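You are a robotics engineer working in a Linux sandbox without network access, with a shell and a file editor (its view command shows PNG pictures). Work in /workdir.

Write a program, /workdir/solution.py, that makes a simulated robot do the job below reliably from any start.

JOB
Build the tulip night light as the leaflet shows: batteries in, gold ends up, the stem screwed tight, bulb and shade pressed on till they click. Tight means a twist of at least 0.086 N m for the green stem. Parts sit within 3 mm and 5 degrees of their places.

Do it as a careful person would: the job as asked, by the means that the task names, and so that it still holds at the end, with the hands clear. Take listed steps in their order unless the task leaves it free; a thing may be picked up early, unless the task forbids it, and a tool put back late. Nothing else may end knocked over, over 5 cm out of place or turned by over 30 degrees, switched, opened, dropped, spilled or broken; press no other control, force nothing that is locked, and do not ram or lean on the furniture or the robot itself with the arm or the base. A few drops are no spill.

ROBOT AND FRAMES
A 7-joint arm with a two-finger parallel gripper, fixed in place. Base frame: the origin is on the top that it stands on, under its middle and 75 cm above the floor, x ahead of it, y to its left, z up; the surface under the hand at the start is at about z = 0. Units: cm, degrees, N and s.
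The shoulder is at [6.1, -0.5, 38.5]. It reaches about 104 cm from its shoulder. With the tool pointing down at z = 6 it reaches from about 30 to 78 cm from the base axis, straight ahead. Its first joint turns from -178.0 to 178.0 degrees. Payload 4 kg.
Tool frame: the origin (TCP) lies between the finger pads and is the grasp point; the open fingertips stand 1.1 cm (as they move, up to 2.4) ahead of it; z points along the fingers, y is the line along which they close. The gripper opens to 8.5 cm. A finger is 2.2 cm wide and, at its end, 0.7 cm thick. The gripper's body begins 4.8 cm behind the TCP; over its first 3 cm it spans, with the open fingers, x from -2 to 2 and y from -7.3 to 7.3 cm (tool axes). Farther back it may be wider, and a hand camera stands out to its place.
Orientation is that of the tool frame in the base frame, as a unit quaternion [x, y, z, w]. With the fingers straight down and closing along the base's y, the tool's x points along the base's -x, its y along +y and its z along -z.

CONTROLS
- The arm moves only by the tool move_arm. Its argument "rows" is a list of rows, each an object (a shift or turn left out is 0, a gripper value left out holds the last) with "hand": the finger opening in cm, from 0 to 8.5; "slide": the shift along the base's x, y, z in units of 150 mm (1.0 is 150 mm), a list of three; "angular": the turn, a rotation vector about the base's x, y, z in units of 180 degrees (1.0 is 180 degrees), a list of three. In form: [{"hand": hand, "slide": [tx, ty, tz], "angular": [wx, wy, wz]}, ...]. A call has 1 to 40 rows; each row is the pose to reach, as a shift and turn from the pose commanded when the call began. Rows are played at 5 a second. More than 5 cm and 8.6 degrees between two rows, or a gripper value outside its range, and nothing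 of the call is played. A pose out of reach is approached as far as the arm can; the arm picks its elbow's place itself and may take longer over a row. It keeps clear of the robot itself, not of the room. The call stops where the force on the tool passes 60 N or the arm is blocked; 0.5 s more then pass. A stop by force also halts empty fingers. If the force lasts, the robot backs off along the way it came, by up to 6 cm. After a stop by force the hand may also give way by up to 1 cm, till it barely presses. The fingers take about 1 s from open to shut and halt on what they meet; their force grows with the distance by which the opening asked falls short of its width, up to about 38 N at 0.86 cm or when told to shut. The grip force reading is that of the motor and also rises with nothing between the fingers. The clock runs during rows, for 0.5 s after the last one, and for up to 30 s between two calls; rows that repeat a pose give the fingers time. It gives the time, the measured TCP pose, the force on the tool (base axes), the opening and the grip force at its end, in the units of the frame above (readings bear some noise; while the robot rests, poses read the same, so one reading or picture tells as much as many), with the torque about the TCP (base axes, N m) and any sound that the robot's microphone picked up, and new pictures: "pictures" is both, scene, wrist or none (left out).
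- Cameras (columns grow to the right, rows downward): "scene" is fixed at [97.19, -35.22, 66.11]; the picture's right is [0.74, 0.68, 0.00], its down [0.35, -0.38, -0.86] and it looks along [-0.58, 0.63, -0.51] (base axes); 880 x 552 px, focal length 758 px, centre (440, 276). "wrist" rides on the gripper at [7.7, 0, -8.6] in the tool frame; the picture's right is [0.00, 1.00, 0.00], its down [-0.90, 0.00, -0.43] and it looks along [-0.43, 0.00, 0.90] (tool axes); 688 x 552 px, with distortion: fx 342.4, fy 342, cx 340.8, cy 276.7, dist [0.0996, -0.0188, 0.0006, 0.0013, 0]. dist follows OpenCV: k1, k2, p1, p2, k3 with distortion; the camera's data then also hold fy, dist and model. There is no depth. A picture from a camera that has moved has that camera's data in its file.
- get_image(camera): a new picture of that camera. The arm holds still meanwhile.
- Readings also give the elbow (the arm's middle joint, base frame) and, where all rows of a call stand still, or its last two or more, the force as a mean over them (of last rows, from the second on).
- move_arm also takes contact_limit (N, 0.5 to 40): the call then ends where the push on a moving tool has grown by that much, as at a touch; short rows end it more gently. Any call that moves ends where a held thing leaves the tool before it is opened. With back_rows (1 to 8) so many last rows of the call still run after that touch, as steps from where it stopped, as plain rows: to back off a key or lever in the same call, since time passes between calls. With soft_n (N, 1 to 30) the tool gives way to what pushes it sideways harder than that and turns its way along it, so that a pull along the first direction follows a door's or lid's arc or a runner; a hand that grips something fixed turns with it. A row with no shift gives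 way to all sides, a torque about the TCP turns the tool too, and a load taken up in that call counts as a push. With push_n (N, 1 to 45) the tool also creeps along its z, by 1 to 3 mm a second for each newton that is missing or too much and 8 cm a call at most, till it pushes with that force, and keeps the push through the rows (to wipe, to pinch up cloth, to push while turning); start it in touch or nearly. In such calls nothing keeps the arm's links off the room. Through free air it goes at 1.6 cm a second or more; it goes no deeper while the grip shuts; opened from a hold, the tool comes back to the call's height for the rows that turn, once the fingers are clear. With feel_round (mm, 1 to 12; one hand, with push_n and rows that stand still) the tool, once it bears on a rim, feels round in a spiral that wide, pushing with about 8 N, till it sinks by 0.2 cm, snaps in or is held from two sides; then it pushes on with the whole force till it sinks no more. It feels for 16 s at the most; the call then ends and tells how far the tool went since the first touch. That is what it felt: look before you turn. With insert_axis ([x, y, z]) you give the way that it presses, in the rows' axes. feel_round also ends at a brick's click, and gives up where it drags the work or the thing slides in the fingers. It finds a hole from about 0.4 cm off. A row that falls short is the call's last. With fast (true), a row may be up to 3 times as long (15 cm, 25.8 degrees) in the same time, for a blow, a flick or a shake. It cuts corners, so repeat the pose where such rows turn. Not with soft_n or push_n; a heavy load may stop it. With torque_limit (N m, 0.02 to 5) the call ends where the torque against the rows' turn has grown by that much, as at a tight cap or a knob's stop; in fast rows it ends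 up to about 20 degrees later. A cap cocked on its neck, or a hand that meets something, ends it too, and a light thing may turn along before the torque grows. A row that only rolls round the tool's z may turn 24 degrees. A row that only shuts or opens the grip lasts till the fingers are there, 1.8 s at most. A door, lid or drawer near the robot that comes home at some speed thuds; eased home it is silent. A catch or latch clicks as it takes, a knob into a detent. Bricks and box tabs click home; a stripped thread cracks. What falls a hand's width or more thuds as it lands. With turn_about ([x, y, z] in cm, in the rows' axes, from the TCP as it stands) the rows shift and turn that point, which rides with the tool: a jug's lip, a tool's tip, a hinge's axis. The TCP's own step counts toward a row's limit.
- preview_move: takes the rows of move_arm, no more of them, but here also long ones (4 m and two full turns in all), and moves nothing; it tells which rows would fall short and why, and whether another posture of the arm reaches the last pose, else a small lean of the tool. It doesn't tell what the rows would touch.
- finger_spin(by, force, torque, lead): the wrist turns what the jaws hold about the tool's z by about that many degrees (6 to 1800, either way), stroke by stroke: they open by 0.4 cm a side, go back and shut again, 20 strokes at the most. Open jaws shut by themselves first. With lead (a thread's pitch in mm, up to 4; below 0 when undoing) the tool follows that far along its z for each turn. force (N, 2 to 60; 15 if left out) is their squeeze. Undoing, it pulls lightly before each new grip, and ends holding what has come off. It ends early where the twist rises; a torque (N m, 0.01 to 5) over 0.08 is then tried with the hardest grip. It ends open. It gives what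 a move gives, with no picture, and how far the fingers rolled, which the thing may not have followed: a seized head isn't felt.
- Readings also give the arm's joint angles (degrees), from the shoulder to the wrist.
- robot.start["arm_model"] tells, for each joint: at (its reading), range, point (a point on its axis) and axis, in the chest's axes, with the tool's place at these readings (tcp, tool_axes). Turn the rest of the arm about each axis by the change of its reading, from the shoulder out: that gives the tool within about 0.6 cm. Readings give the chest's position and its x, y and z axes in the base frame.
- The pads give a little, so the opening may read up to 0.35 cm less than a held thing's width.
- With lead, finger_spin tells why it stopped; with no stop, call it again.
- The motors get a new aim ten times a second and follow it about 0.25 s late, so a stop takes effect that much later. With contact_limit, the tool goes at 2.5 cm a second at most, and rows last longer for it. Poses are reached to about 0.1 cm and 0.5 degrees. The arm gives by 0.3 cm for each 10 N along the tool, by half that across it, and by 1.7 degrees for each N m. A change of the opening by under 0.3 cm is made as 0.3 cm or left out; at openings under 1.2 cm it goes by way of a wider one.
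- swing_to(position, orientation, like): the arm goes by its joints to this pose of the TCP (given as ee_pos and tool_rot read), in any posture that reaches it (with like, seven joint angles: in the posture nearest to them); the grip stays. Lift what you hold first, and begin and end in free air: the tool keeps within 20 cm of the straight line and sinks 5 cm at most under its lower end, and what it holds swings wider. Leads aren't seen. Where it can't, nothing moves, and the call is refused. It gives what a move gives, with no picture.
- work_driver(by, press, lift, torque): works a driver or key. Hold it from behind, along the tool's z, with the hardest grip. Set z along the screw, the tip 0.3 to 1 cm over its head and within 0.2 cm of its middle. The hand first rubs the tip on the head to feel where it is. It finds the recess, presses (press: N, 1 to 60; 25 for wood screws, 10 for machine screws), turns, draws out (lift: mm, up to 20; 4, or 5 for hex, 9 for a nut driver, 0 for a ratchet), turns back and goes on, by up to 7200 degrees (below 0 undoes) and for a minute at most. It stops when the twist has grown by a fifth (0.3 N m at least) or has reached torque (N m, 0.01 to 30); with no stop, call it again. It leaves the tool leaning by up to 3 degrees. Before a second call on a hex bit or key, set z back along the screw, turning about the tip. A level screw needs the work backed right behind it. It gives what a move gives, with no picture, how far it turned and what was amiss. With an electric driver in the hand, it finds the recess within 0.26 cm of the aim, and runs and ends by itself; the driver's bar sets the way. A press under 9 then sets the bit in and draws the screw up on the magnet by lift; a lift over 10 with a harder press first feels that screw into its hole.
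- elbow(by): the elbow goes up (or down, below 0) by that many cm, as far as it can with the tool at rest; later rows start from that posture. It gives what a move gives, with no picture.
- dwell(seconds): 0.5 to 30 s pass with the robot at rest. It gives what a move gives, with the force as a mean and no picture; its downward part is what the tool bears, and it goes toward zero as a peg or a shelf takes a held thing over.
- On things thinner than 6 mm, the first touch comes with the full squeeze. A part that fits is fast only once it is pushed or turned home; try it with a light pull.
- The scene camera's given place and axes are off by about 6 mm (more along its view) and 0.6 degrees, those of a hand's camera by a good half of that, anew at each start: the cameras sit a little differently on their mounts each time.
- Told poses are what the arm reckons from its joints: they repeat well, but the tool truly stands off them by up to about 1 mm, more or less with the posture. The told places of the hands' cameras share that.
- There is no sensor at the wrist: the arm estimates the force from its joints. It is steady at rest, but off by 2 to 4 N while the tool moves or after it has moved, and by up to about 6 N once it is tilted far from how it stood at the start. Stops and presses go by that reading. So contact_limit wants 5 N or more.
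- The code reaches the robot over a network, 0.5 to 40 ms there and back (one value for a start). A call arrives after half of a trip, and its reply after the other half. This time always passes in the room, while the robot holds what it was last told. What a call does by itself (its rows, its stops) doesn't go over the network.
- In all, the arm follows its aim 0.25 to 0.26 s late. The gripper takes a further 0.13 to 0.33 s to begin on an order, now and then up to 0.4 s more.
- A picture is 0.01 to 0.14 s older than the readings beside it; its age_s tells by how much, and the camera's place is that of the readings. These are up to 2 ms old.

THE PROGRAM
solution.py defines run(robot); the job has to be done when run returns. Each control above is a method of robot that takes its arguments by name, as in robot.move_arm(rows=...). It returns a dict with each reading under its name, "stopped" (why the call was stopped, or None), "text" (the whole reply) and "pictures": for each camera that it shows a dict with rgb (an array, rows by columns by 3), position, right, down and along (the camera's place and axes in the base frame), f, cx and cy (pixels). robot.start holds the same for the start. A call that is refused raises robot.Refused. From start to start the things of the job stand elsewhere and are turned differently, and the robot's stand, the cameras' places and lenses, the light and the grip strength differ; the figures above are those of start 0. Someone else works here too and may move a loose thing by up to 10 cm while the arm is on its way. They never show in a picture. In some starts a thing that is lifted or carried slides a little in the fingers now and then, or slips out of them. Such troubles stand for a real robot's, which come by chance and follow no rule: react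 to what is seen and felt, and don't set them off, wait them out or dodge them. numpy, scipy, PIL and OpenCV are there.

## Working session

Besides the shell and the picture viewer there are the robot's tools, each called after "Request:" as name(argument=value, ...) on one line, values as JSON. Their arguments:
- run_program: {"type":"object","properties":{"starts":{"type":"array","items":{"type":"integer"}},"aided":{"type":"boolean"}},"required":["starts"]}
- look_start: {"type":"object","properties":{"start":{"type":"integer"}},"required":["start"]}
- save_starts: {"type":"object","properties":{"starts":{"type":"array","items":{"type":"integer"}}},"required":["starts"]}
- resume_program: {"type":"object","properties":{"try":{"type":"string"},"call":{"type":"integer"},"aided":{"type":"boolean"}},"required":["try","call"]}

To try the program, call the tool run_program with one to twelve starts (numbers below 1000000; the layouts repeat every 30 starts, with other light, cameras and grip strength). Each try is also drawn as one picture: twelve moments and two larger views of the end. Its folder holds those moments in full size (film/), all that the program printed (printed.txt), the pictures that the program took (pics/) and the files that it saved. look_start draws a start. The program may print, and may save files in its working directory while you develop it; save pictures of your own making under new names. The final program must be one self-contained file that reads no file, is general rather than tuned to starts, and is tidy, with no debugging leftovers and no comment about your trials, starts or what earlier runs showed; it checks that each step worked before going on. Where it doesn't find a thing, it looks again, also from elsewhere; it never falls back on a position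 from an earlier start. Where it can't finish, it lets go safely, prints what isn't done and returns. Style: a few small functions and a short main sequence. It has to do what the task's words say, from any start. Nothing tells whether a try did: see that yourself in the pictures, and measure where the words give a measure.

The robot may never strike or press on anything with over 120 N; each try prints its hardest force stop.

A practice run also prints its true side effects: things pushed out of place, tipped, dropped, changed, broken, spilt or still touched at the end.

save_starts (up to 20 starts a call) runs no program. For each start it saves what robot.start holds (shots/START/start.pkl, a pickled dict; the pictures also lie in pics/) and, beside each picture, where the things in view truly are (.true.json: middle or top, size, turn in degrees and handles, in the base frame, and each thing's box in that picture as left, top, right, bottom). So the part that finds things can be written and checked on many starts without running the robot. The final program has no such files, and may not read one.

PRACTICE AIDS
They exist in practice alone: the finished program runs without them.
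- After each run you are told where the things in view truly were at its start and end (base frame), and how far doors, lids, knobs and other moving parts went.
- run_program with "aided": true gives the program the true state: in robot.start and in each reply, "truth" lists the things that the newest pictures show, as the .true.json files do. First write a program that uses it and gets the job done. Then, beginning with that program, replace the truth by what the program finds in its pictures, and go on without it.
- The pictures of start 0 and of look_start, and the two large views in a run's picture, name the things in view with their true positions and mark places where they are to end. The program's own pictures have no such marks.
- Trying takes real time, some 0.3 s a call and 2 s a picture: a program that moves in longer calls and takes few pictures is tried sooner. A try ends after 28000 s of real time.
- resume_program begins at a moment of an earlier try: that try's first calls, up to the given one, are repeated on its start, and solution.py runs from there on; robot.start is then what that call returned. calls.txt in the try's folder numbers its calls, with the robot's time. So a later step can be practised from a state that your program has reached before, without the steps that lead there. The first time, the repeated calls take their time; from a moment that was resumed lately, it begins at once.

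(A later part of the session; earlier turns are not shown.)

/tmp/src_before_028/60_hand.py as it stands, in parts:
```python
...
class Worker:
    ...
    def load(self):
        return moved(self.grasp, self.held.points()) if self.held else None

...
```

Request:
run_program(starts=[600,603,608,613,614,616,617,619,624,625,626,629])

```text
start 600: the program ran to its end; ended at 643 s after 265 calls; force stops 0; side effects: none; picture: runs/028_start600/film.png
truly, at the start (base frame, cm): cream lamp pot middle [48.6, 27.1, 5.5], turned 172.0 degrees; blue battery middle [15.3, 33.9, 2.5], turned -42.0 degrees; blue battery middle [62.4, 27.7, 3.1], turned -103.0 degrees; brown battery cover middle [27.0, 38.5, 2.3], turned -27.0 degrees; green leaf ring middle [36.3, 14.7, 3.8], turned 6.0 degrees; green stem middle [50.8, 38.1, 5.6], turned 37.0 degrees; white bulb middle [60.0, 36.2, 2.1], turned 171.0 degrees; purple tulip shade middle [70.5, 43.6, 3.3], turned -76.0 degrees; battery stand middle [31.0, 25.5, 1.5], turned 0.0 degrees; brown work mat middle [48.0, 29.5, 0.3], turned 0.0 degrees; night light leaflet middle [50.0, 57.5, 13.3], turned 0.0 degrees; trolley castor middle [1.7, 25.7, 2.8], turned to 0.0 degrees (shut 0.0, open 360.0); trolley wheel middle [1.7, 25.2, 1.5], turned to 0.0 degrees (shut 0.0, open 360.0); cream trolley middle [-7.5, 43.8, 38.2], turned 0.0 degrees; toy panda middle [16.5, 64.0, 5.0], turned 0.0 degrees
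truly, at the end (base frame, cm): cream lamp pot middle [48.4, 27.2, 5.5], turned 174.0 degrees; brown battery cover middle [48.4, 27.2, 7.5], turned -29.0 degrees; green leaf ring middle [48.5, 27.2, 14.2], turned -10.0 degrees; green stem middle [48.4, 27.2, 14.2], turned 58.0 degrees; purple tulip shade middle [48.4, 27.2, 21.4], turned -50.0 degrees; brown work mat middle [48.0, 29.5, 0.3], turned 0.0 degrees; night light leaflet middle [50.0, 57.5, 13.3], turned 0.0 degrees; battery stand middle [31.0, 25.5, 1.5], turned 0.0 degrees
truly, parts that move: trolley castor turns from 0 (shut) to 360 (open) degrees: 0 at the start, 0 to 0 on the way, 0 at the end; trolley wheel turns from 0 (shut) to 360 (open) degrees: 0 at the start, 0 to 0 on the way, 0 at the end; trolley castor turns from 0 (shut) to 360 (open) degrees: 0 at the start, 0 to 0 on the way, 0 at the end; trolley castor turns from 0 (shut) to 360 (open) degrees: 0 at the start, 0 to 0 on the way, 0 at the end; trolley wheel turns from 0 (shut) to 360 (open) degrees: 0 at the start, 0 to 0 on the way, 0 at the end; trolley castor turns from 0 (shut) to 360 (open) degrees: 0 at the start, 0 to 0 on the way, 0 at the end; trolley wheel turns from 0 (shut) to 360 (open) degrees: 0 at the start, 0 to 0 on the way, 0 at the end; trolley wheel turns from 0 (shut) to 360 (open) degrees: 0 at the start, 0 to 0 on the way, 0 at the end
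The night light is built.

start 603: the program ran to its end; ended at 663 s after 283 calls; force stops 0; side effects: none; picture: runs/028_start603/film.png
truly, at the start (base frame, cm): cream lamp pot middle [29.9, 40.6, 5.5], turned 76.0 degrees; blue battery middle [41.4, 32.5, 3.1], turned -55.0 degrees; blue battery middle [41.4, 35.7, 3.1], turned 92.0 degrees; brown battery cover middle [36.6, 16.1, 2.3], turned 138.0 degrees; green leaf ring middle [69.2, 30.2, 3.8], turned -170.0 degrees; green stem middle [51.9, 28.6, 5.6], turned 95.0 degrees; white bulb middle [56.8, 19.4, 2.1], turned -14.0 degrees; purple tulip shade middle [46.9, 0.5, 2.3], turned 114.0 degrees; brown work mat middle [48.0, 29.5, 0.3], turned 0.0 degrees; battery stand middle [31.0, 25.5, 1.5], turned 0.0 degrees
truly, at the end (base frame, cm): cream lamp pot middle [29.9, 40.7, 5.5], turned 76.0 degrees; brown battery cover middle [30.0, 40.7, 7.5], turned 161.0 degrees; green leaf ring middle [29.9, 40.7, 14.2], turned -107.0 degrees; green stem middle [29.9, 40.7, 14.2], turned 138.0 degrees; white bulb middle [29.9, 40.7, 19.7], turned -15.0 degrees; purple tulip shade middle [29.9, 40.7, 21.4], turned -154.0 degrees; night light leaflet middle [43.7, 58.2, 13.3], turned 0.0 degrees; battery stand middle [31.0, 25.5, 1.5], turned 0.0 degrees; cream trolley middle [-7.5, 43.8, 38.2], turned 0.0 degrees; brown work mat middle [48.0, 29.5, 0.3], turned 0.0 degrees; toy panda middle [16.5, 64.0, 5.0], turned 0.0 degrees
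truly, parts that move: trolley wheel turns from 0 (shut) to 360 (open) degrees: 0 at the start, 0 to 0 on the way, 0 at the end; trolley castor turns from 0 (shut) to 360 (open) degrees: 0 at the start, 0 to 0 on the way, 0 at the end; trolley wheel turns from 0 (shut) to 360 (open) degrees: 0 at the start, 0 to 0 on the way, 0 at the end; trolley castor turns from 0 (shut) to 360 (open) degrees: 0 at the start, 0 to 0 on the way, 0 at the end; trolley castor turns from 0 (shut) to 360 (open) degrees: 0 at the start, 0 to 0 on the way, 0 at the end; trolley wheel turns from 0 (shut) to 360 (open) degrees: 0 at the start, 0 to 0 on the way, 0 at the end
the arm stopped on its way: stopped in row 4: the held thing left the tool; the commanded pose is now the measured one
the cover slipped out of the fingers
The night light is built.

start 608: the program ran to its end; ended at 848 s after 361 calls; force stops 0; side effects: none; picture: runs/028_start608/film.png
truly, at the start (base frame, cm): cream lamp pot middle [60.3, -21.6, 5.5], turned 160.0 degrees; blue battery middle [49.9, -24.8, 3.1], turned -143.0 degrees; blue battery middle [52.4, -32.4, 3.1], turned -178.0 degrees; brown battery cover middle [53.4, -2.0, 2.3], turned 145.0 degrees; green leaf ring middle [66.3, -11.9, 3.8], turned 129.0 degrees; green stem middle [65.0, -45.9, 5.6], turned 85.0 degrees; white bulb middle [60.3, -35.9, 2.1], turned 127.0 degrees; purple tulip shade middle [86.9, -46.3, 2.3], turned 162.0 degrees; brown work mat middle [61.9, -20.1, 0.3], turned -45.0 degrees; battery stand middle [47.0, -10.9, 1.5], turned -45.0 degrees
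truly, at the end (base frame, cm): cream lamp pot middle [60.4, -21.5, 5.5], turned 158.0 degrees; brown battery cover middle [60.4, -21.5, 7.5], turned 137.0 degrees; green leaf ring middle [60.4, -21.5, 14.2], turned 161.0 degrees; green stem middle [60.4, -21.5, 14.2], turned 97.0 degrees; white bulb middle [60.4, -21.5, 19.7], turned 163.0 degrees; purple tulip shade middle [60.4, -21.5, 21.4], turned 169.0 degrees; brown work mat middle [61.9, -20.1, 0.3], turned -45.0 degrees; night light leaflet middle [83.1, -1.8, 13.3], turned -45.0 degrees; battery stand middle [47.0, -10.9, 1.5], turned -45.0 degrees
truly, parts that move: trolley castor turns from 0 (shut) to 360 (open) degrees: 0 at the start, 0 to 0 on the way, 0 at the end; trolley wheel turns from 0 (shut) to 360 (open) degrees: 0 at the start, 0 to 0 on the way, 0 at the end
there is no room to set the shade down
there is no room to set the shade down
there is no room to set the shade down
there is no room to set the shade down
there is no room to set the shade down
there is no room to set the shade down
there is no room to set the shade down
there is no room to set the shade down
there is no room to set the shade down
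there is no room to set the shade down
there is no room to set the shade down
there is no room to set the shade down
there is no room to set the shade down
there is no room to set the shade down
there is no room to set the shade down
there is no room to set the shade down
there is no room to set the shade down
there is no room to set the shade down
there is no room to set the shade down
there is no room to set the shade down
the arm stopped on its way: it fell short
there is no room to set the shade down
the arm stopped on its way: it fell short
there is no room to set the shade down
the arm stopped on its way: it fell short
The night light is built.

start 613: the program ran to its end; ended at 852 s after 350 calls; force stops 0; side effects: none; picture: runs/028_start613/film.png
truly, at the start (base frame, cm): cream lamp pot middle [52.3, -13.2, 5.5], turned 82.0 degrees; blue battery middle [29.2, 11.4, 2.5], turned 158.0 degrees; blue battery middle [37.0, 16.9, 0.7], turned 44.0 degrees; brown battery cover middle [48.0, 4.0, 2.3], turned 31.0 degrees; green leaf ring middle [59.0, -32.6, 3.8], turned 41.0 degrees; green stem middle [67.7, -15.1, 5.6], turned -169.0 degrees; white bulb middle [64.1, -20.1, 2.1], turned 74.0 degrees; purple tulip shade middle [80.4, -26.9, 2.7], turned 42.0 degrees
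truly, at the end (base frame, cm): cream lamp pot middle [52.3, -13.2, 5.5], turned 82.0 degrees; brown battery cover middle [52.2, -13.2, 7.5], turned 54.0 degrees; green leaf ring middle [52.2, -13.2, 14.2], turned 85.0 degrees; green stem middle [52.3, -13.2, 14.2], turned -144.0 degrees; purple tulip shade middle [52.3, -13.2, 21.4], turned 118.0 degrees; brown work mat middle [51.3, -9.5, 0.3], turned -45.0 degrees; night light leaflet middle [72.5, 8.8, 13.3], turned -45.0 degrees; battery stand middle [36.4, -0.4, 1.5], turned -45.0 degrees
truly, parts that move: top white drawer unit drawer slides from 0 (shut) to 475 (open) mm: 0 at the start, 0 to 0 on the way, 0 at the end; trolley wheel turns from 0 (shut) to 360 (open) degrees: 0 at the start, 0 to 0 on the way, 0 at the end; trolley castor turns from 0 (shut) to 360 (open) degrees: 0 at the start, 0 to 0 on the way, 0 at the end; trolley wheel turns from 0 (shut) to 360 (open) degrees: 0 at the start, 0 to 0 on the way, 0 at the end; trolley castor turns from 0 (shut) to 360 (open) degrees: 0 at the start, 0 to 0 on the way, 0 at the end; trolley castor turns from 0 (shut) to 360 (open) degrees: 0 at the start, 0 to 0 on the way, 0 at the end; trolley wheel turns from 0 (shut) to 360 (open) degrees: 0 at the start, 0 to 0 on the way, 0 at the end; second white drawer unit drawer slides from 0 (shut) to 475 (open) mm: -0 at the start, -0 to -0 on the way, -0 at the end
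The night light is built.

start 614: the program ran to its end; ended at 729 s after 303 calls; force stops 0; side effects: none; picture: runs/028_start614/film.png
truly, at the start (base frame, cm): cream lamp pot middle [60.4, -16.5, 5.5], turned 107.0 degrees; blue battery middle [30.3, 3.4, 2.5], turned -23.0 degrees; blue battery middle [36.8, -14.4, 3.1], turned 163.0 degrees; brown battery cover middle [51.4, 5.4, 2.3], turned 134.0 degrees; green leaf ring middle [46.0, -18.8, 3.8], turned 143.0 degrees; green stem middle [38.5, -10.5, 5.6], turned -143.0 degrees; white bulb middle [70.9, -30.4, 2.1], turned 57.0 degrees; purple tulip shade middle [90.7, -28.5, 2.2], turned 108.0 degrees; brown work mat middle [54.8, -13.1, 0.3], turned -45.0 degrees; battery stand middle [40.0, -3.9, 1.5], turned -45.0 degrees; night light leaflet middle [76.1, 6.2, 13.3], turned -45.0 degrees
truly, at the end (base frame, cm): cream lamp pot middle [60.3, -16.4, 5.5], turned 105.0 degrees; brown battery cover middle [60.3, -16.4, 7.5], turned 118.0 degrees; green leaf ring middle [60.4, -16.5, 14.2], turned 106.0 degrees; green stem middle [60.3, -16.4, 14.2], turned -69.0 degrees; white bulb middle [60.3, -16.4, 19.7], turned 13.0 degrees; purple tulip shade middle [60.3, -16.4, 21.4], turned -89.0 degrees; brown work mat middle [54.8, -13.1, 0.3], turned -45.0 degrees; night light leaflet middle [76.1, 6.2, 13.3], turned -45.0 degrees
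truly, parts that move: trolley castor turns from 0 (shut) to 360 (open) degrees: 0 at the start, 0 to 0 on the way, 0 at the end; trolley wheel turns from 0 (shut) to 360 (open) degrees: 0 at the start, 0 to 0 on the way, 0 at the end; trolley castor turns from 0 (shut) to 360 (open) degrees: 0 at the start, 0 to 0 on the way, 0 at the end; trolley wheel turns from 0 (shut) to 360 (open) degrees: 0 at the start, 0 to 0 on the way, 0 at the end; trolley castor turns from 0 (shut) to 360 (open) degrees: 0 at the start, 0 to 0 on the way, 0 at the end; trolley wheel turns from 0 (shut) to 360 (open) degrees: 0 at the start, 0 to 0 on the way, 0 at the end
The night light is built.

start 616: the program ran to its end; ended at 794 s after 335 calls; force stops 0; side effects: none; picture: runs/028_start616/film.png
truly, at the start (base frame, cm): cream lamp pot middle [59.8, -7.7, 5.5], turned 39.0 degrees; blue battery middle [76.1, -14.4, 3.1], turned -44.0 degrees; blue battery middle [35.8, 1.1, 2.5], turned -136.0 degrees; brown battery cover middle [41.5, -19.0, 2.3], turned 102.0 degrees; green leaf ring middle [88.2, -26.1, 3.8], turned -60.0 degrees; green stem middle [59.5, -27.8, 5.6], turned 37.0 degrees; white bulb middle [64.0, -23.2, 2.1], turned 158.0 degrees; purple tulip shade middle [48.8, -48.3, 2.2], turned 87.0 degrees; cream trolley middle [32.7, 29.2, 38.2], turned -45.0 degrees; trolley castor middle [26.4, 9.9, 2.8], turned to 0.0 degrees (shut 0.0, open 360.0); trolley wheel middle [26.1, 9.6, 1.5], turned to 0.0 degrees (shut 0.0, open 360.0); toy panda middle [64.0, 26.5, 5.0], turned -45.0 degrees; battery stand middle [47.0, -10.9, 1.5], turned -45.0 degrees; yellow toy chick middle [58.1, 29.9, 2.5], turned -35.0 degrees; trolley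 castor middle [51.4, 34.9, 2.8], turned to 0.0 degrees (shut 0.0, open 360.0); trolley wheel middle [51.1, 34.6, 1.5], turned to 0.0 degrees (shut 0.0, open 360.0)
truly, at the end (base frame, cm): cream lamp pot middle [59.9, -7.7, 5.5], turned 39.0 degrees; brown battery cover middle [59.9, -7.7, 7.5], turned 152.0 degrees; green leaf ring middle [59.9, -7.7, 14.2], turned 41.0 degrees; green stem middle [59.9, -7.7, 14.2], turned 60.0 degrees; purple tulip shade middle [59.9, -7.7, 21.4], turned -1.0 degrees; night light leaflet middle [83.1, -1.8, 13.3], turned -45.0 degrees; brown work mat middle [61.9, -20.1, 0.3], turned -45.0 degrees; battery stand middle [47.0, -10.9, 1.5], turned -45.0 degrees
truly, parts that move: trolley castor turns from 0 (shut) to 360 (open) degrees: 0 at the start, 0 to 0 on the way, 0 at the end; trolley wheel turns from 0 (shut) to 360 (open) degrees: 0 at the start, 0 to 0 on the way, 0 at the end; trolley castor turns from 0 (shut) to 360 (open) degrees: 0 at the start, 0 to 0 on the way, 0 at the end; trolley wheel turns from 0 (shut) to 360 (open) degrees: 0 at the start, 0 to 0 on the way, 0 at the end; trolley castor turns from 0 (shut) to 360 (open) degrees: 0 at the start, 0 to 0 on the way, 0 at the end; trolley wheel turns from 0 (shut) to 360 (open) degrees: 0 at the start, 0 to 0 on the way, 0 at the end; trolley castor turns from 0 (shut) to 360 (open) degrees: 0 at the start, 0 to 0 on the way, 0 at the end; trolley wheel turns from 0 (shut) to 360 (open) degrees: 0 at the start, 0 to 0 on the way, 0 at the end
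The night light is built.

start 617: the program ran to its end; ended at 792 s after 342 calls; force stops 0; side effects: none; picture: runs/028_start617/film.png
truly, at the start (base frame, cm): cream lamp pot middle [62.9, -16.2, 5.5], turned -9.0 degrees; blue battery middle [63.2, -29.7, 3.1], turned 139.0 degrees; blue battery middle [52.8, -32.6, 3.1], turned 132.0 degrees; brown battery cover middle [48.9, 3.0, 2.3], turned 43.0 degrees; green leaf ring middle [54.2, -23.9, 3.8], turned 168.0 degrees; green stem middle [57.8, -32.7, 5.6], turned 56.0 degrees; white bulb middle [77.1, -26.8, 2.1], turned 80.0 degrees; purple tulip shade middle [52.4, -48.1, 2.7], turned 93.0 degrees; battery stand middle [47.0, -11.0, 1.5], turned -45.0 degrees
truly, at the end (base frame, cm): cream lamp pot middle [63.0, -16.2, 5.5], turned -9.0 degrees; brown battery cover middle [63.0, -16.2, 7.5], turned 45.0 degrees; green leaf ring middle [63.0, -16.2, 14.2], turned 170.0 degrees; green stem middle [63.0, -16.2, 14.2], turned 81.0 degrees; white bulb middle [63.0, -16.2, 19.7], turned 117.0 degrees; purple tulip shade middle [63.0, -16.2, 21.4], turned 27.0 degrees; night light leaflet middle [83.1, -1.8, 13.3], turned -45.0 degrees; brown work mat middle [61.9, -20.1, 0.3], turned -45.0 degrees; battery stand middle [47.0, -11.0, 1.5], turned -45.0 degrees
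truly, parts that move: trolley castor turns from 0 (shut) to 360 (open) degrees: 0 at the start, 0 to 0 on the way, 0 at the end; trolley wheel turns from 0 (shut) to 360 (open) degrees: 0 at the start, 0 to 0 on the way, 0 at the end; trolley castor turns from 0 (shut) to 360 (open) degrees: 0 at the start, 0 to 0 on the way, 0 at the end; trolley castor turns from 0 (shut) to 360 (open) degrees: 0 at the start, 0 to 0 on the way, 0 at the end; trolley wheel turns from 0 (shut) to 360 (open) degrees: 0 at the start, 0 to 0 on the way, 0 at the end; trolley wheel turns from 0 (shut) to 360 (open) degrees: 0 at the start, 0 to 0 on the way, 0 at the end
the arm stopped on its way: the held thing left the tool; the commanded pose is now the measured one
the battery slipped out of the fingers
The night light is built.

start 619: the program ran to its end; ended at 674 s after 281 calls; force stops 0; side effects: none; picture: runs/028_start619/film.png
truly, at the start (base frame, cm): cream lamp pot middle [55.0, -40.0, 5.3], turned -115.0 degrees; blue battery middle [32.2, -6.5, 3.1], turned -163.0 degrees; blue battery middle [34.9, -12.9, 3.1], turned 62.0 degrees; brown battery cover middle [49.5, -22.0, 2.3], turned -165.0 degrees; green leaf ring middle [69.1, -34.8, 3.8], turned 99.0 degrees; green stem middle [54.2, -7.7, 5.6], turned -121.0 degrees; white bulb middle [73.8, -22.3, 2.1], turned 83.0 degrees; purple tulip shade middle [60.1, -27.1, 3.3], turned 148.0 degrees; brown work mat middle [58.3, -16.6, 0.3], turned -45.0 degrees; battery stand middle [43.5, -7.4, 1.5], turned -45.0 degrees
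truly, at the end (base frame, cm): cream lamp pot middle [63.9, -14.6, 5.4], turned -115.0 degrees; brown battery cover middle [63.9, -14.6, 7.5], turned -174.0 degrees; green leaf ring middle [63.8, -14.6, 14.2], turned 72.0 degrees; green stem middle [63.9, -14.6, 14.2], turned -84.0 degrees; white bulb middle [63.9, -14.6, 19.7], turned 138.0 degrees; purple tulip shade middle [63.9, -14.6, 21.4], turned -171.0 degrees; night light leaflet middle [78.2, 4.1, 13.3], turned -45.0 degrees; brown work mat middle [58.3, -16.6, 0.3], turned -45.0 degrees; battery stand middle [43.5, -7.4, 1.5], turned -45.0 degrees
truly, parts that move: trolley castor turns from 0 (shut) to 360 (open) degrees: 0 at the start, 0 to 0 on the way, 0 at the end; trolley wheel turns from 0 (shut) to 360 (open) degrees: 0 at the start, 0 to 0 on the way, 0 at the end; trolley castor turns from 0 (shut) to 360 (open) degrees: 0 at the start, 0 to 0 on the way, 0 at the end; trolley wheel turns from 0 (shut) to 360 (open) degrees: 0 at the start, 0 to 0 on the way, 0 at the end; trolley castor turns from 0 (shut) to 360 (open) degrees: 0 at the start, 0 to 0 on the way, 0 at the end; trolley wheel turns from 0 (shut) to 360 (open) degrees: 0 at the start, 0 to 0 on the way, 0 at the end
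the fingers missed the cover
The night light is built.

start 624: the program ran to its end; ended at 698 s after 290 calls; force stops 0; side effects: none; picture: runs/028_start624/film.png
truly, at the start (base frame, cm): cream lamp pot middle [49.6, 11.1, 5.3], turned -89.0 degrees; blue battery middle [38.4, 15.2, 3.1], turned 57.0 degrees; blue battery middle [25.1, 45.0, 3.1], turned -57.0 degrees; brown battery cover middle [51.2, 31.8, 2.3], turned -171.0 degrees; green leaf ring middle [70.4, 21.7, 3.8], turned -82.0 degrees; green stem middle [41.1, 23.6, 5.6], turned 39.0 degrees; white bulb middle [65.4, 35.6, 2.1], turned -77.0 degrees; purple tulip shade middle [81.0, 40.2, 2.7], turned -61.0 degrees
truly, at the end (base frame, cm): cream lamp pot middle [51.0, 19.0, 5.4], turned -90.0 degrees; brown battery cover middle [51.1, 19.1, 7.5], turned 158.0 degrees; green leaf ring middle [51.0, 19.1, 14.2], turned -88.0 degrees; green stem middle [51.0, 19.0, 14.2], turned 70.0 degrees; purple tulip shade middle [51.0, 19.0, 21.4], turned -92.0 degrees; brown work mat middle [48.0, 29.5, 0.3], turned 0.0 degrees; battery stand middle [31.0, 25.5, 1.5], turned 0.0 degrees
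truly, parts that move: trolley castor turns from 0 (shut) to 360 (open) degrees: 0 at the start, 0 to 0 on the way, 0 at the end; trolley wheel turns from 0 (shut) to 360 (open) degrees: 0 at the start, 0 to 0 on the way, 0 at the end
The night light is built.

start 625: the program ran to its end; ended at 666 s after 270 calls; force stops 0; side effects: none; picture: runs/028_start625/film.png
truly, at the start (base frame, cm): cream lamp pot middle [56.6, -3.9, 5.5], turned -50.0 degrees; blue battery middle [59.5, -14.5, 3.1], turned -162.0 degrees; blue battery middle [40.0, -10.0, 3.1], turned -115.0 degrees; brown battery cover middle [39.0, 10.8, 2.3], turned 124.0 degrees; green leaf ring middle [52.1, -21.7, 3.8], turned 173.0 degrees; green stem middle [47.9, 0.3, 5.6], turned 142.0 degrees; white bulb middle [72.0, -14.4, 2.1], turned 26.0 degrees; purple tulip shade middle [70.5, -40.6, 2.3], turned 173.0 degrees; brown work mat middle [48.1, -9.4, 0.3], turned -48.0 degrees; night light leaflet middle [80.7, 1.3, 13.3], turned -45.0 degrees; battery stand middle [33.8, 0.7, 1.5], turned -48.0 degrees
truly, at the end (base frame, cm): cream lamp pot middle [56.6, -3.9, 5.5], turned -51.0 degrees; brown battery cover middle [56.6, -4.0, 7.5], turned 117.0 degrees; green leaf ring middle [56.6, -3.9, 14.2], turned 132.0 degrees; green stem middle [56.6, -3.9, 14.2], turned 146.0 degrees; white bulb middle [56.6, -3.9, 19.7], turned 142.0 degrees; purple tulip shade middle [56.6, -3.9, 21.4], turned -174.0 degrees; night light leaflet middle [80.7, 1.3, 13.3], turned -45.0 degrees; brown work mat middle [48.1, -9.4, 0.3], turned -48.0 degrees
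truly, parts that move: trolley castor turns from 0 (shut) to 360 (open) degrees: 0 at the start, 0 to 0 on the way, 0 at the end; trolley wheel turns from 0 (shut) to 360 (open) degrees: 0 at the start, 0 to 0 on the way, 0 at the end; trolley castor turns from 0 (shut) to 360 (open) degrees: 0 at the start, 0 to 0 on the way, 0 at the end; trolley castor turns from 0 (shut) to 360 (open) degrees: 0 at the start, 0 to 0 on the way, 0 at the end; trolley wheel turns from 0 (shut) to 360 (open) degrees: 0 at the start, 0 to 0 on the way, 0 at the end; trolley wheel turns from 0 (shut) to 360 (open) degrees: 0 at the start, 0 to 0 on the way, 0 at the end
The night light is built.

start 626: the program ran to its end; ended at 704 s after 369 calls; force stops 0; side effects: none; picture: runs/028_start626/film.png
truly, at the start (base frame, cm): cream lamp pot middle [61.5, -13.8, 5.5], turned -95.0 degrees; blue battery middle [50.8, -22.5, 3.1], turned -83.0 degrees; blue battery middle [39.9, -6.9, 3.1], turned 37.0 degrees; brown battery cover middle [48.5, 2.2, 2.3], turned 154.0 degrees; green leaf ring middle [57.1, -33.6, 3.8], turned -86.0 degrees; green stem middle [90.3, -36.9, 1.7], turned 57.0 degrees; white bulb middle [67.5, -40.4, 2.1], turned -5.0 degrees; purple tulip shade middle [78.7, -20.6, 3.3], turned 32.0 degrees; battery stand middle [46.2, -10.8, 1.5], turned -44.0 degrees
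truly, at the end (base frame, cm): cream lamp pot middle [61.5, -13.8, 5.5], turned -95.0 degrees; blue battery middle [61.4, -15.9, 5.0], turned -127.0 degrees; blue battery middle [61.7, -11.8, 5.0], turned -18.0 degrees; brown battery cover middle [54.1, -3.6, 2.3], turned -62.0 degrees; green leaf ring middle [57.1, -33.6, 3.8], turned -86.0 degrees; green stem middle [66.5, -29.5, 5.6], turned 147.0 degrees; white bulb middle [61.1, -24.2, 2.1], turned -85.0 degrees; purple tulip shade middle [73.8, -21.9, 3.3], turned 11.0 degrees; battery stand middle [46.2, -10.8, 1.5], turned -44.0 degrees; brown work mat middle [61.1, -19.8, 0.3], turned -44.0 degrees; night light leaflet middle [79.5, 1.8, 13.3], turned -45.0 degrees; toy panda middle [60.4, 30.1, 5.0], turned -45.0 degrees; green toy stand middle [60.0, 29.7, 0.9], turned -42.0 degrees; trolley castor middle [22.9, 13.4, 2.8], turned to 0.0 degrees (shut 0.0, open 360.0); trolley wheel middle [22.6, 13.1, 1.5], turned to 0.0 degrees (shut 0.0, open 360.0); yellow toy chick middle [54.6, 33.4, 2.5], turned -35.0 degrees
truly, parts that move: trolley castor turns from 0 (shut) to 360 (open) degrees: 0 at the start, 0 to 0 on the way, 0 at the end; trolley wheel turns from 0 (shut) to 360 (open) degrees: 0 at the start, 0 to 0 on the way, 0 at the end
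the arm stopped on its way: stopped in row 4: the held thing left the tool; the commanded pose is now the measured one
the cover slipped out of the fingers
the arm stopped on its way: stopped in row 6: the force on the tool changed by as much as was asked; the commanded pose now lies on the row's line, as far along as the tool got
the fingers missed the cover
the fingers missed the cover
the fingers missed the cover
the fingers missed the cover
the fingers missed the cover
the fingers missed the cover
the fingers missed the cover
the fingers missed the cover
the fingers missed the cover
the fingers missed the cover
the fingers missed the cover
the fingers missed the cover
the fingers missed the cover
Stopped because the cover could not be mounted. Not mounted: cover, stem, ring, bulb, shade.

start 629: the program ran to its end; ended at 931 s after 386 calls; force stops 0; side effects: none; picture: runs/028_start629/film.png
truly, at the start (base frame, cm): cream lamp pot middle [44.6, -22.2, 5.5], turned -174.0 degrees; blue battery middle [29.1, -4.7, 3.1], turned -102.0 degrees; blue battery middle [50.6, -15.8, 3.1], turned 5.0 degrees; brown battery cover middle [32.4, 12.1, 2.1], turned 150.0 degrees; green leaf ring middle [70.6, -13.8, 3.8], turned -173.0 degrees; green stem middle [83.8, -24.1, 1.0], turned -137.0 degrees; white bulb middle [62.9, 0.2, 2.1], turned -82.0 degrees; purple tulip shade middle [33.4, -13.8, 3.3], turned 16.0 degrees; night light leaflet middle [72.5, 8.8, 13.3], turned -45.0 degrees; brown work mat middle [51.3, -9.5, 0.3], turned -45.0 degrees; battery stand middle [36.4, -0.3, 1.5], turned -45.0 degrees
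truly, at the end (base frame, cm): cream lamp pot middle [54.9, -27.1, 5.4], turned -174.0 degrees; brown battery cover middle [54.9, -27.2, 7.5], turned 87.0 degrees; green leaf ring middle [54.9, -27.2, 14.2], turned -175.0 degrees; green stem middle [54.9, -27.1, 14.2], turned 37.0 degrees; purple tulip shade middle [54.9, -27.1, 21.4], turned 6.0 degrees; brown work mat middle [51.3, -9.5, 0.3], turned -45.0 degrees
truly, parts that move: trolley castor turns from 0 (shut) to 360 (open) degrees: 0 at the start, 0 to 0 on the way, 0 at the end; trolley wheel turns from 0 (shut) to 360 (open) degrees: 0 at the start, 0 to 0 on the way, 0 at the end; trolley castor turns from 0 (shut) to 360 (open) degrees: 0 at the start, 0 to 0 on the way, 0 at the end; trolley castor turns from 0 (shut) to 360 (open) degrees: 0 at the start, 0 to 0 on the way, 0 at the end
The night light is built.
```

View /workdir/runs/028_start626/film.png

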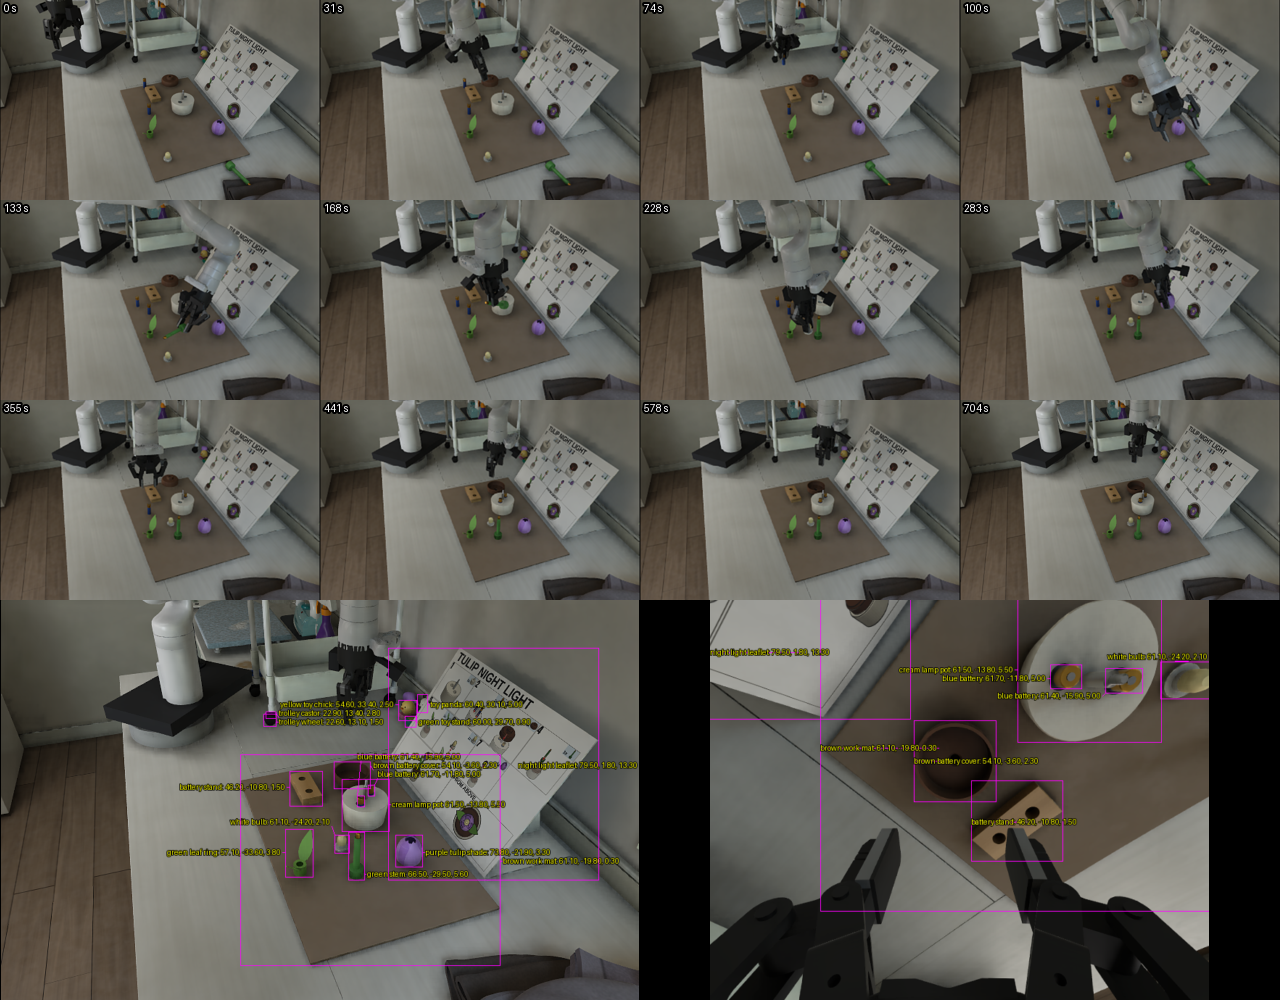

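```bash
cd /workdir; ls runs/028_start626 runs/028_start626/pics | head -20; ls runs/028_start626/pics | wc -l; sed -n 1,6p runs/028_start626/calls.txt | cut -c1-200; cat dev/m2.py dev/proxy.py | head -120
```

```text
runs/028_start626:
calls.txt
film
film.png
pics
printed.txt
solution.py

runs/028_start626/pics:
000_scene.json
000_scene.png
000_wrist.json
000_wrist.png
004_wrist.json
004_wrist.png
006_wrist.json
006_wrist.png
009_wrist.json
009_wrist.png
012_wrist.json
178
1 2.2 s move_arm
2 5.4 s swing_to
3 5.4 s get_image
4 7.7 s swing_to
5 7.7 s get_image
6 14.5 s swing_to
_run=run
def fresh(R):
    if R.truth is None: return []
    return true_things(R._r.preview_move(rows=[dict(slide=[0,0,0])]).get('truth'))
def wrap(owner,name,after):
    f=getattr(owner,name) if owner else globals()[name]
    def g(*a,**k):
        t0=time.process_time()
        try: r=f(*a,**k)
        except Trouble as e:
            LOG('  !!',name,'TROUBLE',e); raise
        try: LOG('  >>',name,after(r,*a,**k),'[%.1fs]'%(time.process_time()-t0))
        except Exception: LOG('  >> log failure',name,traceback.format_exc()[-300:])
        return r
    setattr(owner,name,g) if owner else globals().__setitem__(name,g)
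def run(robot):
    R=Proxy(robot); TR=lambda: true_things(R.truth)
    def q(t,s): return 'ov %.2f'%overlap(t,s) if t.pose is not None else ''
    wrap(Table,'search',lambda r,T,t,v,aloft=False:(true_error(TR(),t),'lead %.2f'%r,q(t,t.sights),len(v),'ALOFT'*aloft))
    wrap(Table,'update',lambda r,T,t,v:(r,true_error(TR(),t),q(t,t.sights[-1:])))
    wrap(Worker,'inspect',lambda r,w,t:(true_error(TR(),t),q(t,t.sights[-1:])))
    wrap(Worker,'check_grasp',lambda r,w,v:(true_error(TR(),w.held),q(w.held,[w.table.sight(v,w.held)]),'grasp %s axis %s'%(w.grasp[:3,3],w.grasp[:3,2])))
    wrap(None,'choose_grip',lambda g,w,t:(t.kind,'mounts' if g.mounts else 'RESTAGE','lean %.0f'%lean(g.tool),'w',g.width,g.opening,'%s'%g.tool[:3,3]))
    wrap(None,'survey',lambda r,w,p:(true_error(TR(),p),'mount %s %s'%(w.camera.mount[:3,3],turn_vector(w.camera.mount))))
    wrap(None,'seat_gap',lambda r,w,l,p,s:('%.2f'%r,true_error(TR(),p),true_error(TR(),l),q(p,p.sights),p.pose is not None and 'off %s tilt %.1f'%((inverse(l.pose@shift(s.x,0,s.seat))@p.pose)[:3,3],tilt(inverse(l.pose)@p.pose))))
    for n in ('set_down','insert','mount','lay_out','choose_landing','recover'): wrap(None,n,lambda r,*a:'')
    try: _run(R)
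    except Exception:
        LOG(traceback.format_exc()); print(traceback.format_exc()[-900:])
    print('time',R.last['time'],'calls',R.n)


# ---- development only
import pickle, time, traceback
np.set_printoptions(precision=2, suppress=True, linewidth=200)
def LOG(*a):
    with open('log.txt','a') as f: print(*a,file=f)
class Proxy:
    def __init__(s,robot):
        s._r=robot; s.start=robot.start; s.Refused=robot.Refused; s.n=0; s.rec=[]; s.truth=robot.start.get('truth'); s.last=robot.start
        s._keep('start',{},robot.start)
    def _keep(s,name,k,r):
        d={a:b for a,b in r.items() if a!='pictures'}; d['pictures']={}
        for c,p in (r.get('pictures') or {}).items():
            q=dict(p); q['png']=cv2.imencode('.png',q.pop('rgb'))[1]; d['pictures'][c]=q
        d['state']={a:s.last[a] for a in ('ee_pos','tool_rot','gripper_width','time')}
        with open('rec.pkl','ab') as f: pickle.dump((s.n,name,k,d),f)
    def __getattr__(s,name):
        def f(**k):
            try: r=getattr(s._r,name)(**k)
            except s.Refused as e:
                LOG(s.n,name,'REFUSED',e); raise
            s.n+=1
            if r.get('truth'): s.truth=r['truth']
            if 'ee_pos' in r: s.last=r
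            s._keep(name,k,r)
            if name=='preview_move':
                if 'would fall short' in r['text']: LOG(s.n,'preview',r['text'][:300].replace('\n',' '))
            elif name=='get_image': LOG(s.n,'picture')
            else:
                extra=[l for l in r['text'].split('\n') if not l.startswith(('time','ee_pos','tool_rot','contact_force:','moment:','gripper_','joint','elbow','chest','pictures'))]
                LOG(s.n,name,{a:(b if a!='rows' else len(b)) for a,b in k.items() if a not in('position','orientation','like')},'t%.0f'%r['time'],np.array(r['ee_pos']),'F',r['contact_force'],'w%.2f'%r['gripper_width'],'q',[round(q) for q in r['joint angles']],' | '.join(extra)[:260])
            return r
        return f
def true_things(truth):
    if isinstance(truth,dict): truth=truth.get('things',truth)
    return truth or []
HEIGHT=dict(pot=9.7,battery=5.0,cover=3.4,stem=10.0,ring=6.4,bulb=3.0,shade=5.3,stand=1.8)
def true_error(truth,thing):
    c=[x for x in true_things(truth) if x['name'].endswith(thing.kind) and (thing.kind!='stand' or 'battery' in x['name'])]
    if thing.pose is None: return '%s NONE %s'%(thing.kind,[x['centre'] for x in c])
    m=moved(thing.pose,[0,0,HEIGHT[thing.kind]/2])
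    s='%s %s tilt %.1f'%(thing.kind,m,tilt(thing.pose))
    if not c: return s
    x=min(c,key=lambda x:norm(m-x['centre']))
    return s+' ERR %s true tilt %.0f'%(m-x['centre'],x['tilt'])+(' dyaw %.0f'%((heading(thing.pose[:,0])-x['yaw']+90)%180-90) if thing.kind in('pot','ring') else '')
```

```bash
cd /workdir; awk '$2>395 && $2<470' runs/028_start626/calls.txt | tr '\n' ';'; echo; python3 - <<'EOF'
import json,glob
for f in sorted(glob.glob('/workdir/runs/028_start626/pics/*_wrist.json'))[40:66]:
    d=json.load(open(f)); print(f[-14:-11],[round(x,1) for x in d['position']],end='; ')
print(d.keys())
EOF
grep -l "left the tool" runs/*/log.txt | head -50 | wc -l; grep -h -B0 "slipped out" runs/02[0-7]*/printed.txt | sort | uniq -c
```

```text
191 398.1 s swing_to;192 398.2 s get_image;193 401.0 s move_arm;194 404.4 s move_arm;195 404.4 s get_image;196 407.6 s move_arm;197 409.4 s move_arm;198 410.7 s move_arm;199 410.7 s get_image;200 412.6 s move_arm;201 413.7 s move_arm;202 413.7 s get_image;203 416.7 s swing_to;204 418.8 s move_arm;205 418.8 s get_image;206 421.1 s swing_to;207 421.1 s get_image;208 424.6 s move_arm;209 427.6 s move_arm;210 427.6 s get_image;211 431.2 s move_arm;212 432.4 s move_arm;213 433.9 s move_arm;214 438.0 s move_arm;215 438.0 s get_image;216 441.1 s swing_to;217 442.6 s move_arm;218 443.7 s move_arm;219 443.7 s get_image;220 446.9 s move_arm;221 448.6 s move_arm;222 450.5 s move_arm;223 451.8 s move_arm;224 452.9 s move_arm;225 454.5 s move_arm;226 456.9 s move_arm;227 457.0 s get_image;228 460.1 s swing_to;229 461.8 s move_arm;230 462.7 s move_arm;231 462.8 s get_image;232 466.1 s move_arm;233 467.9 s move_arm;234 469.6 s move_arm;
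173 [50.0, -29.9, 27.3]; 177 [49.5, -25.8, 20.3]; 181 [49.6, -25.8, 18.4]; 185 [61.4, -15.5, 25.0]; 188 [61.1, -19.5, 20.9]; 196 [65.4, -23.2, 32.2]; 198 [56.8, -31.9, 27.1]; 202 [56.2, -28.0, 20.3]; 206 [56.2, -28.1, 18.4]; 210 [61.1, -19.7, 25.0]; 215 [60.6, -23.7, 21.0]; 223 [64.1, -27.7, 32.2]; 225 [58.6, -3.6, 25.9]; 228 [53.7, 12.1, 25.7]; 231 [54.0, 7.5, 20.0]; 235 [54.0, 7.5, 18.0]; 238 [53.9, 7.6, 28.1]; 242 [65.8, 3.0, 38.2]; 244 [63.9, 1.0, 25.6]; 247 [62.1, 0.8, 19.8]; 252 [64.2, 1.1, 25.7]; 257 [62.6, -5.9, 20.7]; 265 [65.4, -4.5, 27.2]; 269 [61.7, -1.8, 21.5]; 278 [64.2, 1.2, 27.2]; 282 [64.4, -6.6, 19.4]; dict_keys(['position', 'right', 'down', 'along', 'f', 'cx', 'cy', 'fy', 'dist', 'model', 'age_s'])
8
     37 --
      9 the battery slipped out of the fingers
      2 the bulb slipped out of the fingers
      3 the cover slipped out of the fingers
      2 the pot slipped out of the fingers
      8 the ring slipped out of the fingers
      6 the shade slipped out of the fingers
      9 the stem slipped out of the fingers
```

View /workdir/runs/028_start608/film.png

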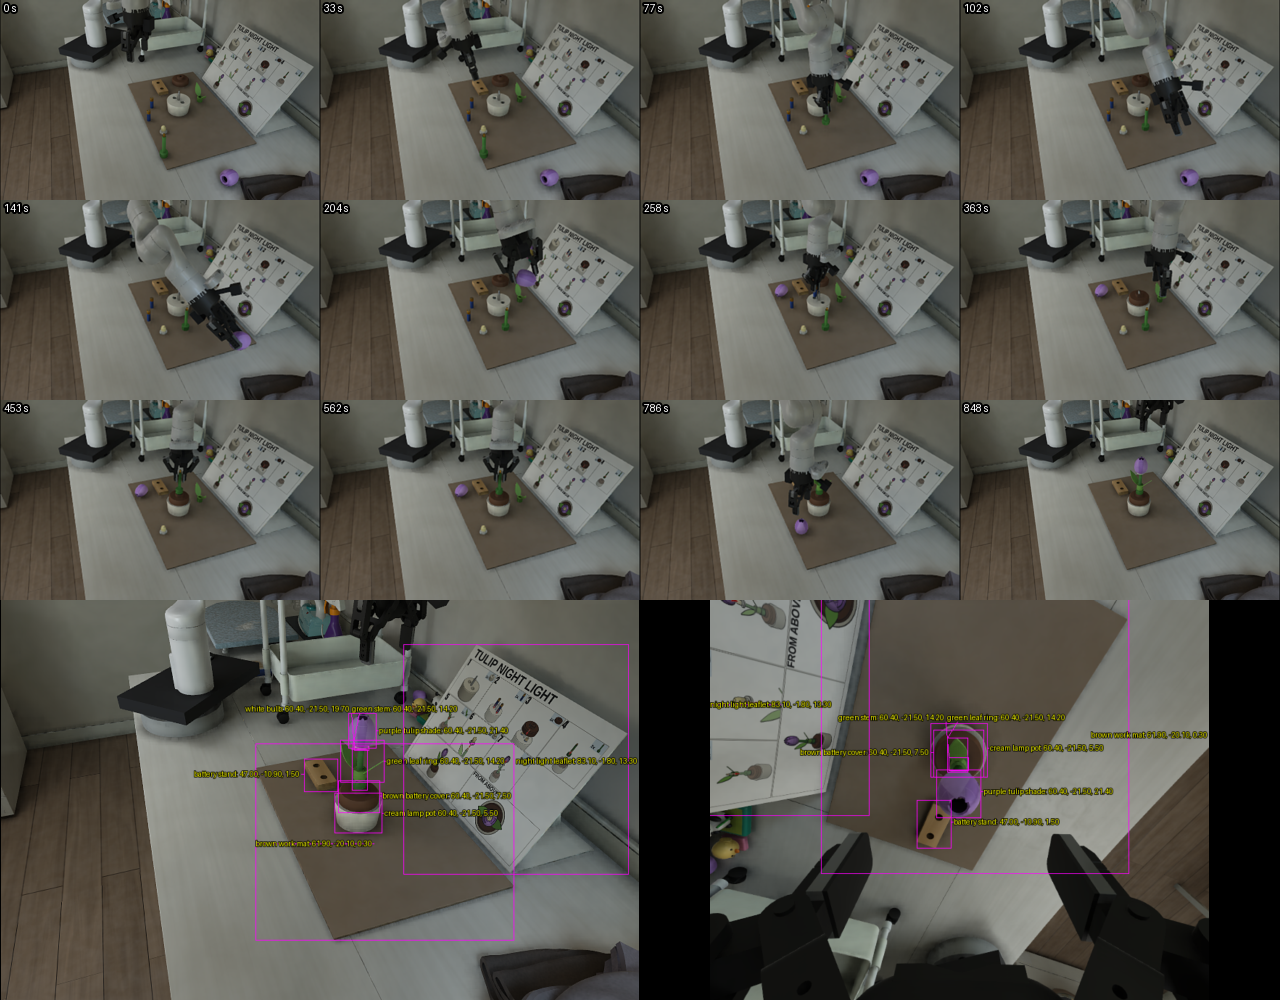

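```bash
cd /workdir; python3 - <<'EOF'
import cv2,numpy as np
ims=[cv2.imread(f'runs/028_start626/pics/{n}_wrist.png') for n in ('228','238','242','244','247','265')]
ims=[cv2.resize(i,None,fx=0.75,fy=0.75,interpolation=cv2.INTER_AREA) for i in ims]
cv2.imwrite('/tmp/a.png',np.vstack([np.hstack(ims[:3]),np.hstack(ims[3:])]))
EOF
cat dev/rec.py dev/replayer.py dev/t_lie.py /tmp/lie.sh dev/m5.py
```

```text
import pickle,glob,sys,os,json,time
SRC=''.join(open(f).read() for f in sorted(glob.glob('/workdir/src/*.py')))+open('/workdir/dev/proxy.py').read()
exec(SRC)
def records(run):
    out=[]
    with open(f'/workdir/runs/{run}/rec.pkl','rb') as f:
        while True:
            try: out.append(pickle.load(f))
            except EOFError: return out
def pic(d,cam='wrist'):
    p=dict(d['pictures'][cam]); p['rgb']=cv2.imdecode(p['png'],1); return p
def tool_of(d): return pose(d['ee_pos'],Rotation.from_quat(d['tool_rot']).as_matrix())
def grid(ims,n,path='/tmp/a.png'):
    h=max(i.shape[0] for i in ims); w=max(i.shape[1] for i in ims)
    m=-(-len(ims)//n); W=np.zeros((h*m,w*n,3),np.uint8)
    for k,i in enumerate(ims): W[(k//n)*h:(k//n)*h+i.shape[0],(k%n)*w:(k%n)*w+i.shape[1]]=i
    cv2.imwrite(path,W[:,:,::-1])
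def show(view): return (255*np.clip(view.rgb*0.75,0,1)**0.65).astype(np.uint8)
class Fake:
    def __init__(s,start): s.start=dict(start); s.start['pictures']={c:pic(start,c) for c in start['pictures']}
def replay(run,kinds=('pot','stand','cover','shade','stem','ring','battery','battery','bulb')):
    R=records(run); things=[Thing(k) for k in kinds]; w=Worker(Fake(R[0][3]),things); views=[]
    for n,name,k,d in R[1:]:
        if name=='get_image' and 'wrist' in d['pictures']:
            p=pic(d); tool=told_pose(p)@inverse(w.eye)
            v=View(p,w.camera,moved(tool,box_corners(hand_boxes(d['state']['gripper_width'])[:4]))); v.n=n; v.truth=d.get('truth'); v.tool=tool; views.append(v)
    return w,things,views
def overlay(view,things,table=None,scale=1,edge=False):
    im=cv2.resize(show(view),None,fx=scale,fy=scale,interpolation=cv2.INTER_CUBIC)
    for t in things:
        if t.pose is None: continue
        s=table.sight(view,t) if table else Sight(view,np.ones(view.size[::-1],bool))
        for c,sp,m,nn in outline(t,s):
            for p in m: cv2.circle(im,tuple(np.round((p+.5)*scale-.5).astype(int)),0 if scale<3 else 1,(255,0,0),-1)
        if edge:
            for r in edges(t,s,2):
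                if r[7]>.05: cv2.circle(im,tuple(np.round((r[5:7]+.5)*scale-.5).astype(int)),0 if scale<3 else 1,(0,255,255),-1)
    return im
def crop(im,view,point,half,scale=1):
    c=((view.project(np.array(point,float))+.5)*scale).astype(int); h=half*scale
    im=cv2.copyMakeBorder(im,h,h,h,h,cv2.BORDER_CONSTANT); c=np.clip(c,0,np.array(im.shape[1::-1])-2*h)
    return im[c[1]:c[1]+2*h,c[0]:c[0]+2*h]
def true_thing(x):
    k=x['name'].split()[-1]; t=Thing(k)
    t.pose=shift(x['centre'])@turn(Z,x['yaw'])@turn(Y,x['tilt'])@shift(0,0,-HEIGHT[k]/2)
    if x['tilt']==0: t.pose[2,3]=x['foot_top_z'][0]
    return t
def truths(views):
    out={}
    for v in views:
        for x in true_things(v.truth):
            k=x['name'].split()[-1]
            if k in HOLDS or x['name']=='battery stand': out[(k,round(x['centre'][0]/3),round(x['centre'][1]/3))]=x
    return [true_thing(x) for x in out.values()]
exec(open('/workdir/dev/rec.py').read())
class Stop(BaseException): pass
class Replayer:
    class Refused(Exception): pass
    def __init__(s,run):
        s.R=records(run); s.i=0; s.start=s.full(s.R[0][3])
    def full(s,d):
        r=dict(d); r['pictures']={c:pic(d,c) for c in d['pictures']}; return r
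    def __getattr__(s,name):
        def f(**k):
            n,nm,kk,d=s.R[s.i+1]
            if nm!=name:
                s.__dict__['miss']=(s.i,name,k); raise Stop()
            s.i+=1; return s.full(d)
        return f
exec(open('/workdir/dev/t_plan.py').read())
import random
kind=sys.argv[1]; rest=eval(sys.argv[2]); 
for s in map(int,sys.argv[3:]):
    w=setup(s); out=[]; rng=np.random.default_rng(s)
    c=[t for t in w.table.things if t.kind==kind]
    if not c: continue
    t=c[0]
    for o in list(w.table.things):
        if o is not t and o.kind in ('battery','stem','cover') : w.table.things.remove(o)
    t.pose=shift(t.pose[:3,3])@turn(Z,rng.uniform(0,360))@turn(rest); t.pose=shift(0,0,-w.table.height(t.body()))@t.pose
    try:
        if not handle(w,t,out): out.append('FAILED')
    except Trouble as e: out.append('TROUBLE %s'%e)
    print(s,' | '.join(out),flush=True)
cd /workdir; k=$1; r=$2; shift 2
python3 dev/t_lie.py $k "$r" "$@" 2>&1 | sed -E 's/ \[[0-9. ]*\]//g; s/ fall -?0.0//g; s/(bulb|shade|stem|ring|battery) //g; s/ w[0-9.]* lean /@/g' | tr '\n' ';' | sed "s/^/$k $r: /"; echo

POSES={0: [53.02, -12.14, 31.15], 1: [23.5, -43.05, 27.55], 2: [47.65, 15.96, 32.01], 3: [45.23, 3.13, 35.98], 4: [50.08, 21.01, 35.31], 5: [56.04, -7.65, 31.65], 6: [52.76, -13.33, 31.63], 7: [30.83, -44.73, 26.47], 8: [43.55, 8.35, 37.48], 9: [46.68, 7.82, 36.98], 10: [35.86, -33.47, 29.6], 11: [54.15, 5.09, 29.5], 12: [43.65, 12.13, 27.71], 13: [55.17, 0.93, 28.94], 14: [44.85, -29.22, 33.41], 15: [53.85, 7.42, 29.08], 16: [52.41, 5.0, 29.11], 17: [45.36, -29.93, 36.13], 18: [55.43, -16.08, 27.87], 19: [24.29, -44.07, 27.54], 20: [45.49, 25.78, 28.9], 21: [21.82, 36.78, 27.13], 22: [26.72, -32.8, 34.99], 23: [47.43, 18.03, 32.24], 24: [49.78, -15.54, 36.4], 25: [45.29, 30.03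, 35.4], 26: [25.09, -43.86, 32.27], 27: [54.35, -1.35, 29.76], 28: [53.9, 8.65, 31.27], 29: [31.95, -43.95, 32.54]}

KINDS=['battery','cover','stem','ring','bulb','shade']
_run2=run
def run(robot):
    lay=min(POSES,key=lambda s:norm(np.subtract(POSES[s],robot.start['ee_pos']))); todo=[KINDS[lay%6],KINDS[(lay+2+lay//6%3)%6]]; print('FAULT',lay,todo)
    W=[]; _init=Worker.__init__
    def init(w,*a): W.append(w); _init(w,*a)
    Worker.__init__=init; _swing=Arm.swing
    def swing(arm,goal):
        w=W[0]
        if w.held and w.held.kind in todo:
            todo.remove(w.held.kind); LOG('  FAULT slip',w.held.kind)
            mid=straight(arm.aim,goal,1); mid=mid[min(len(mid)-1,4)]; arm.line(mid)
            arm.grip(arm.width+0.9); arm.grip(0); return False
        return _swing(arm,goal)
    Arm.swing=swing
    _run2(robot)
```

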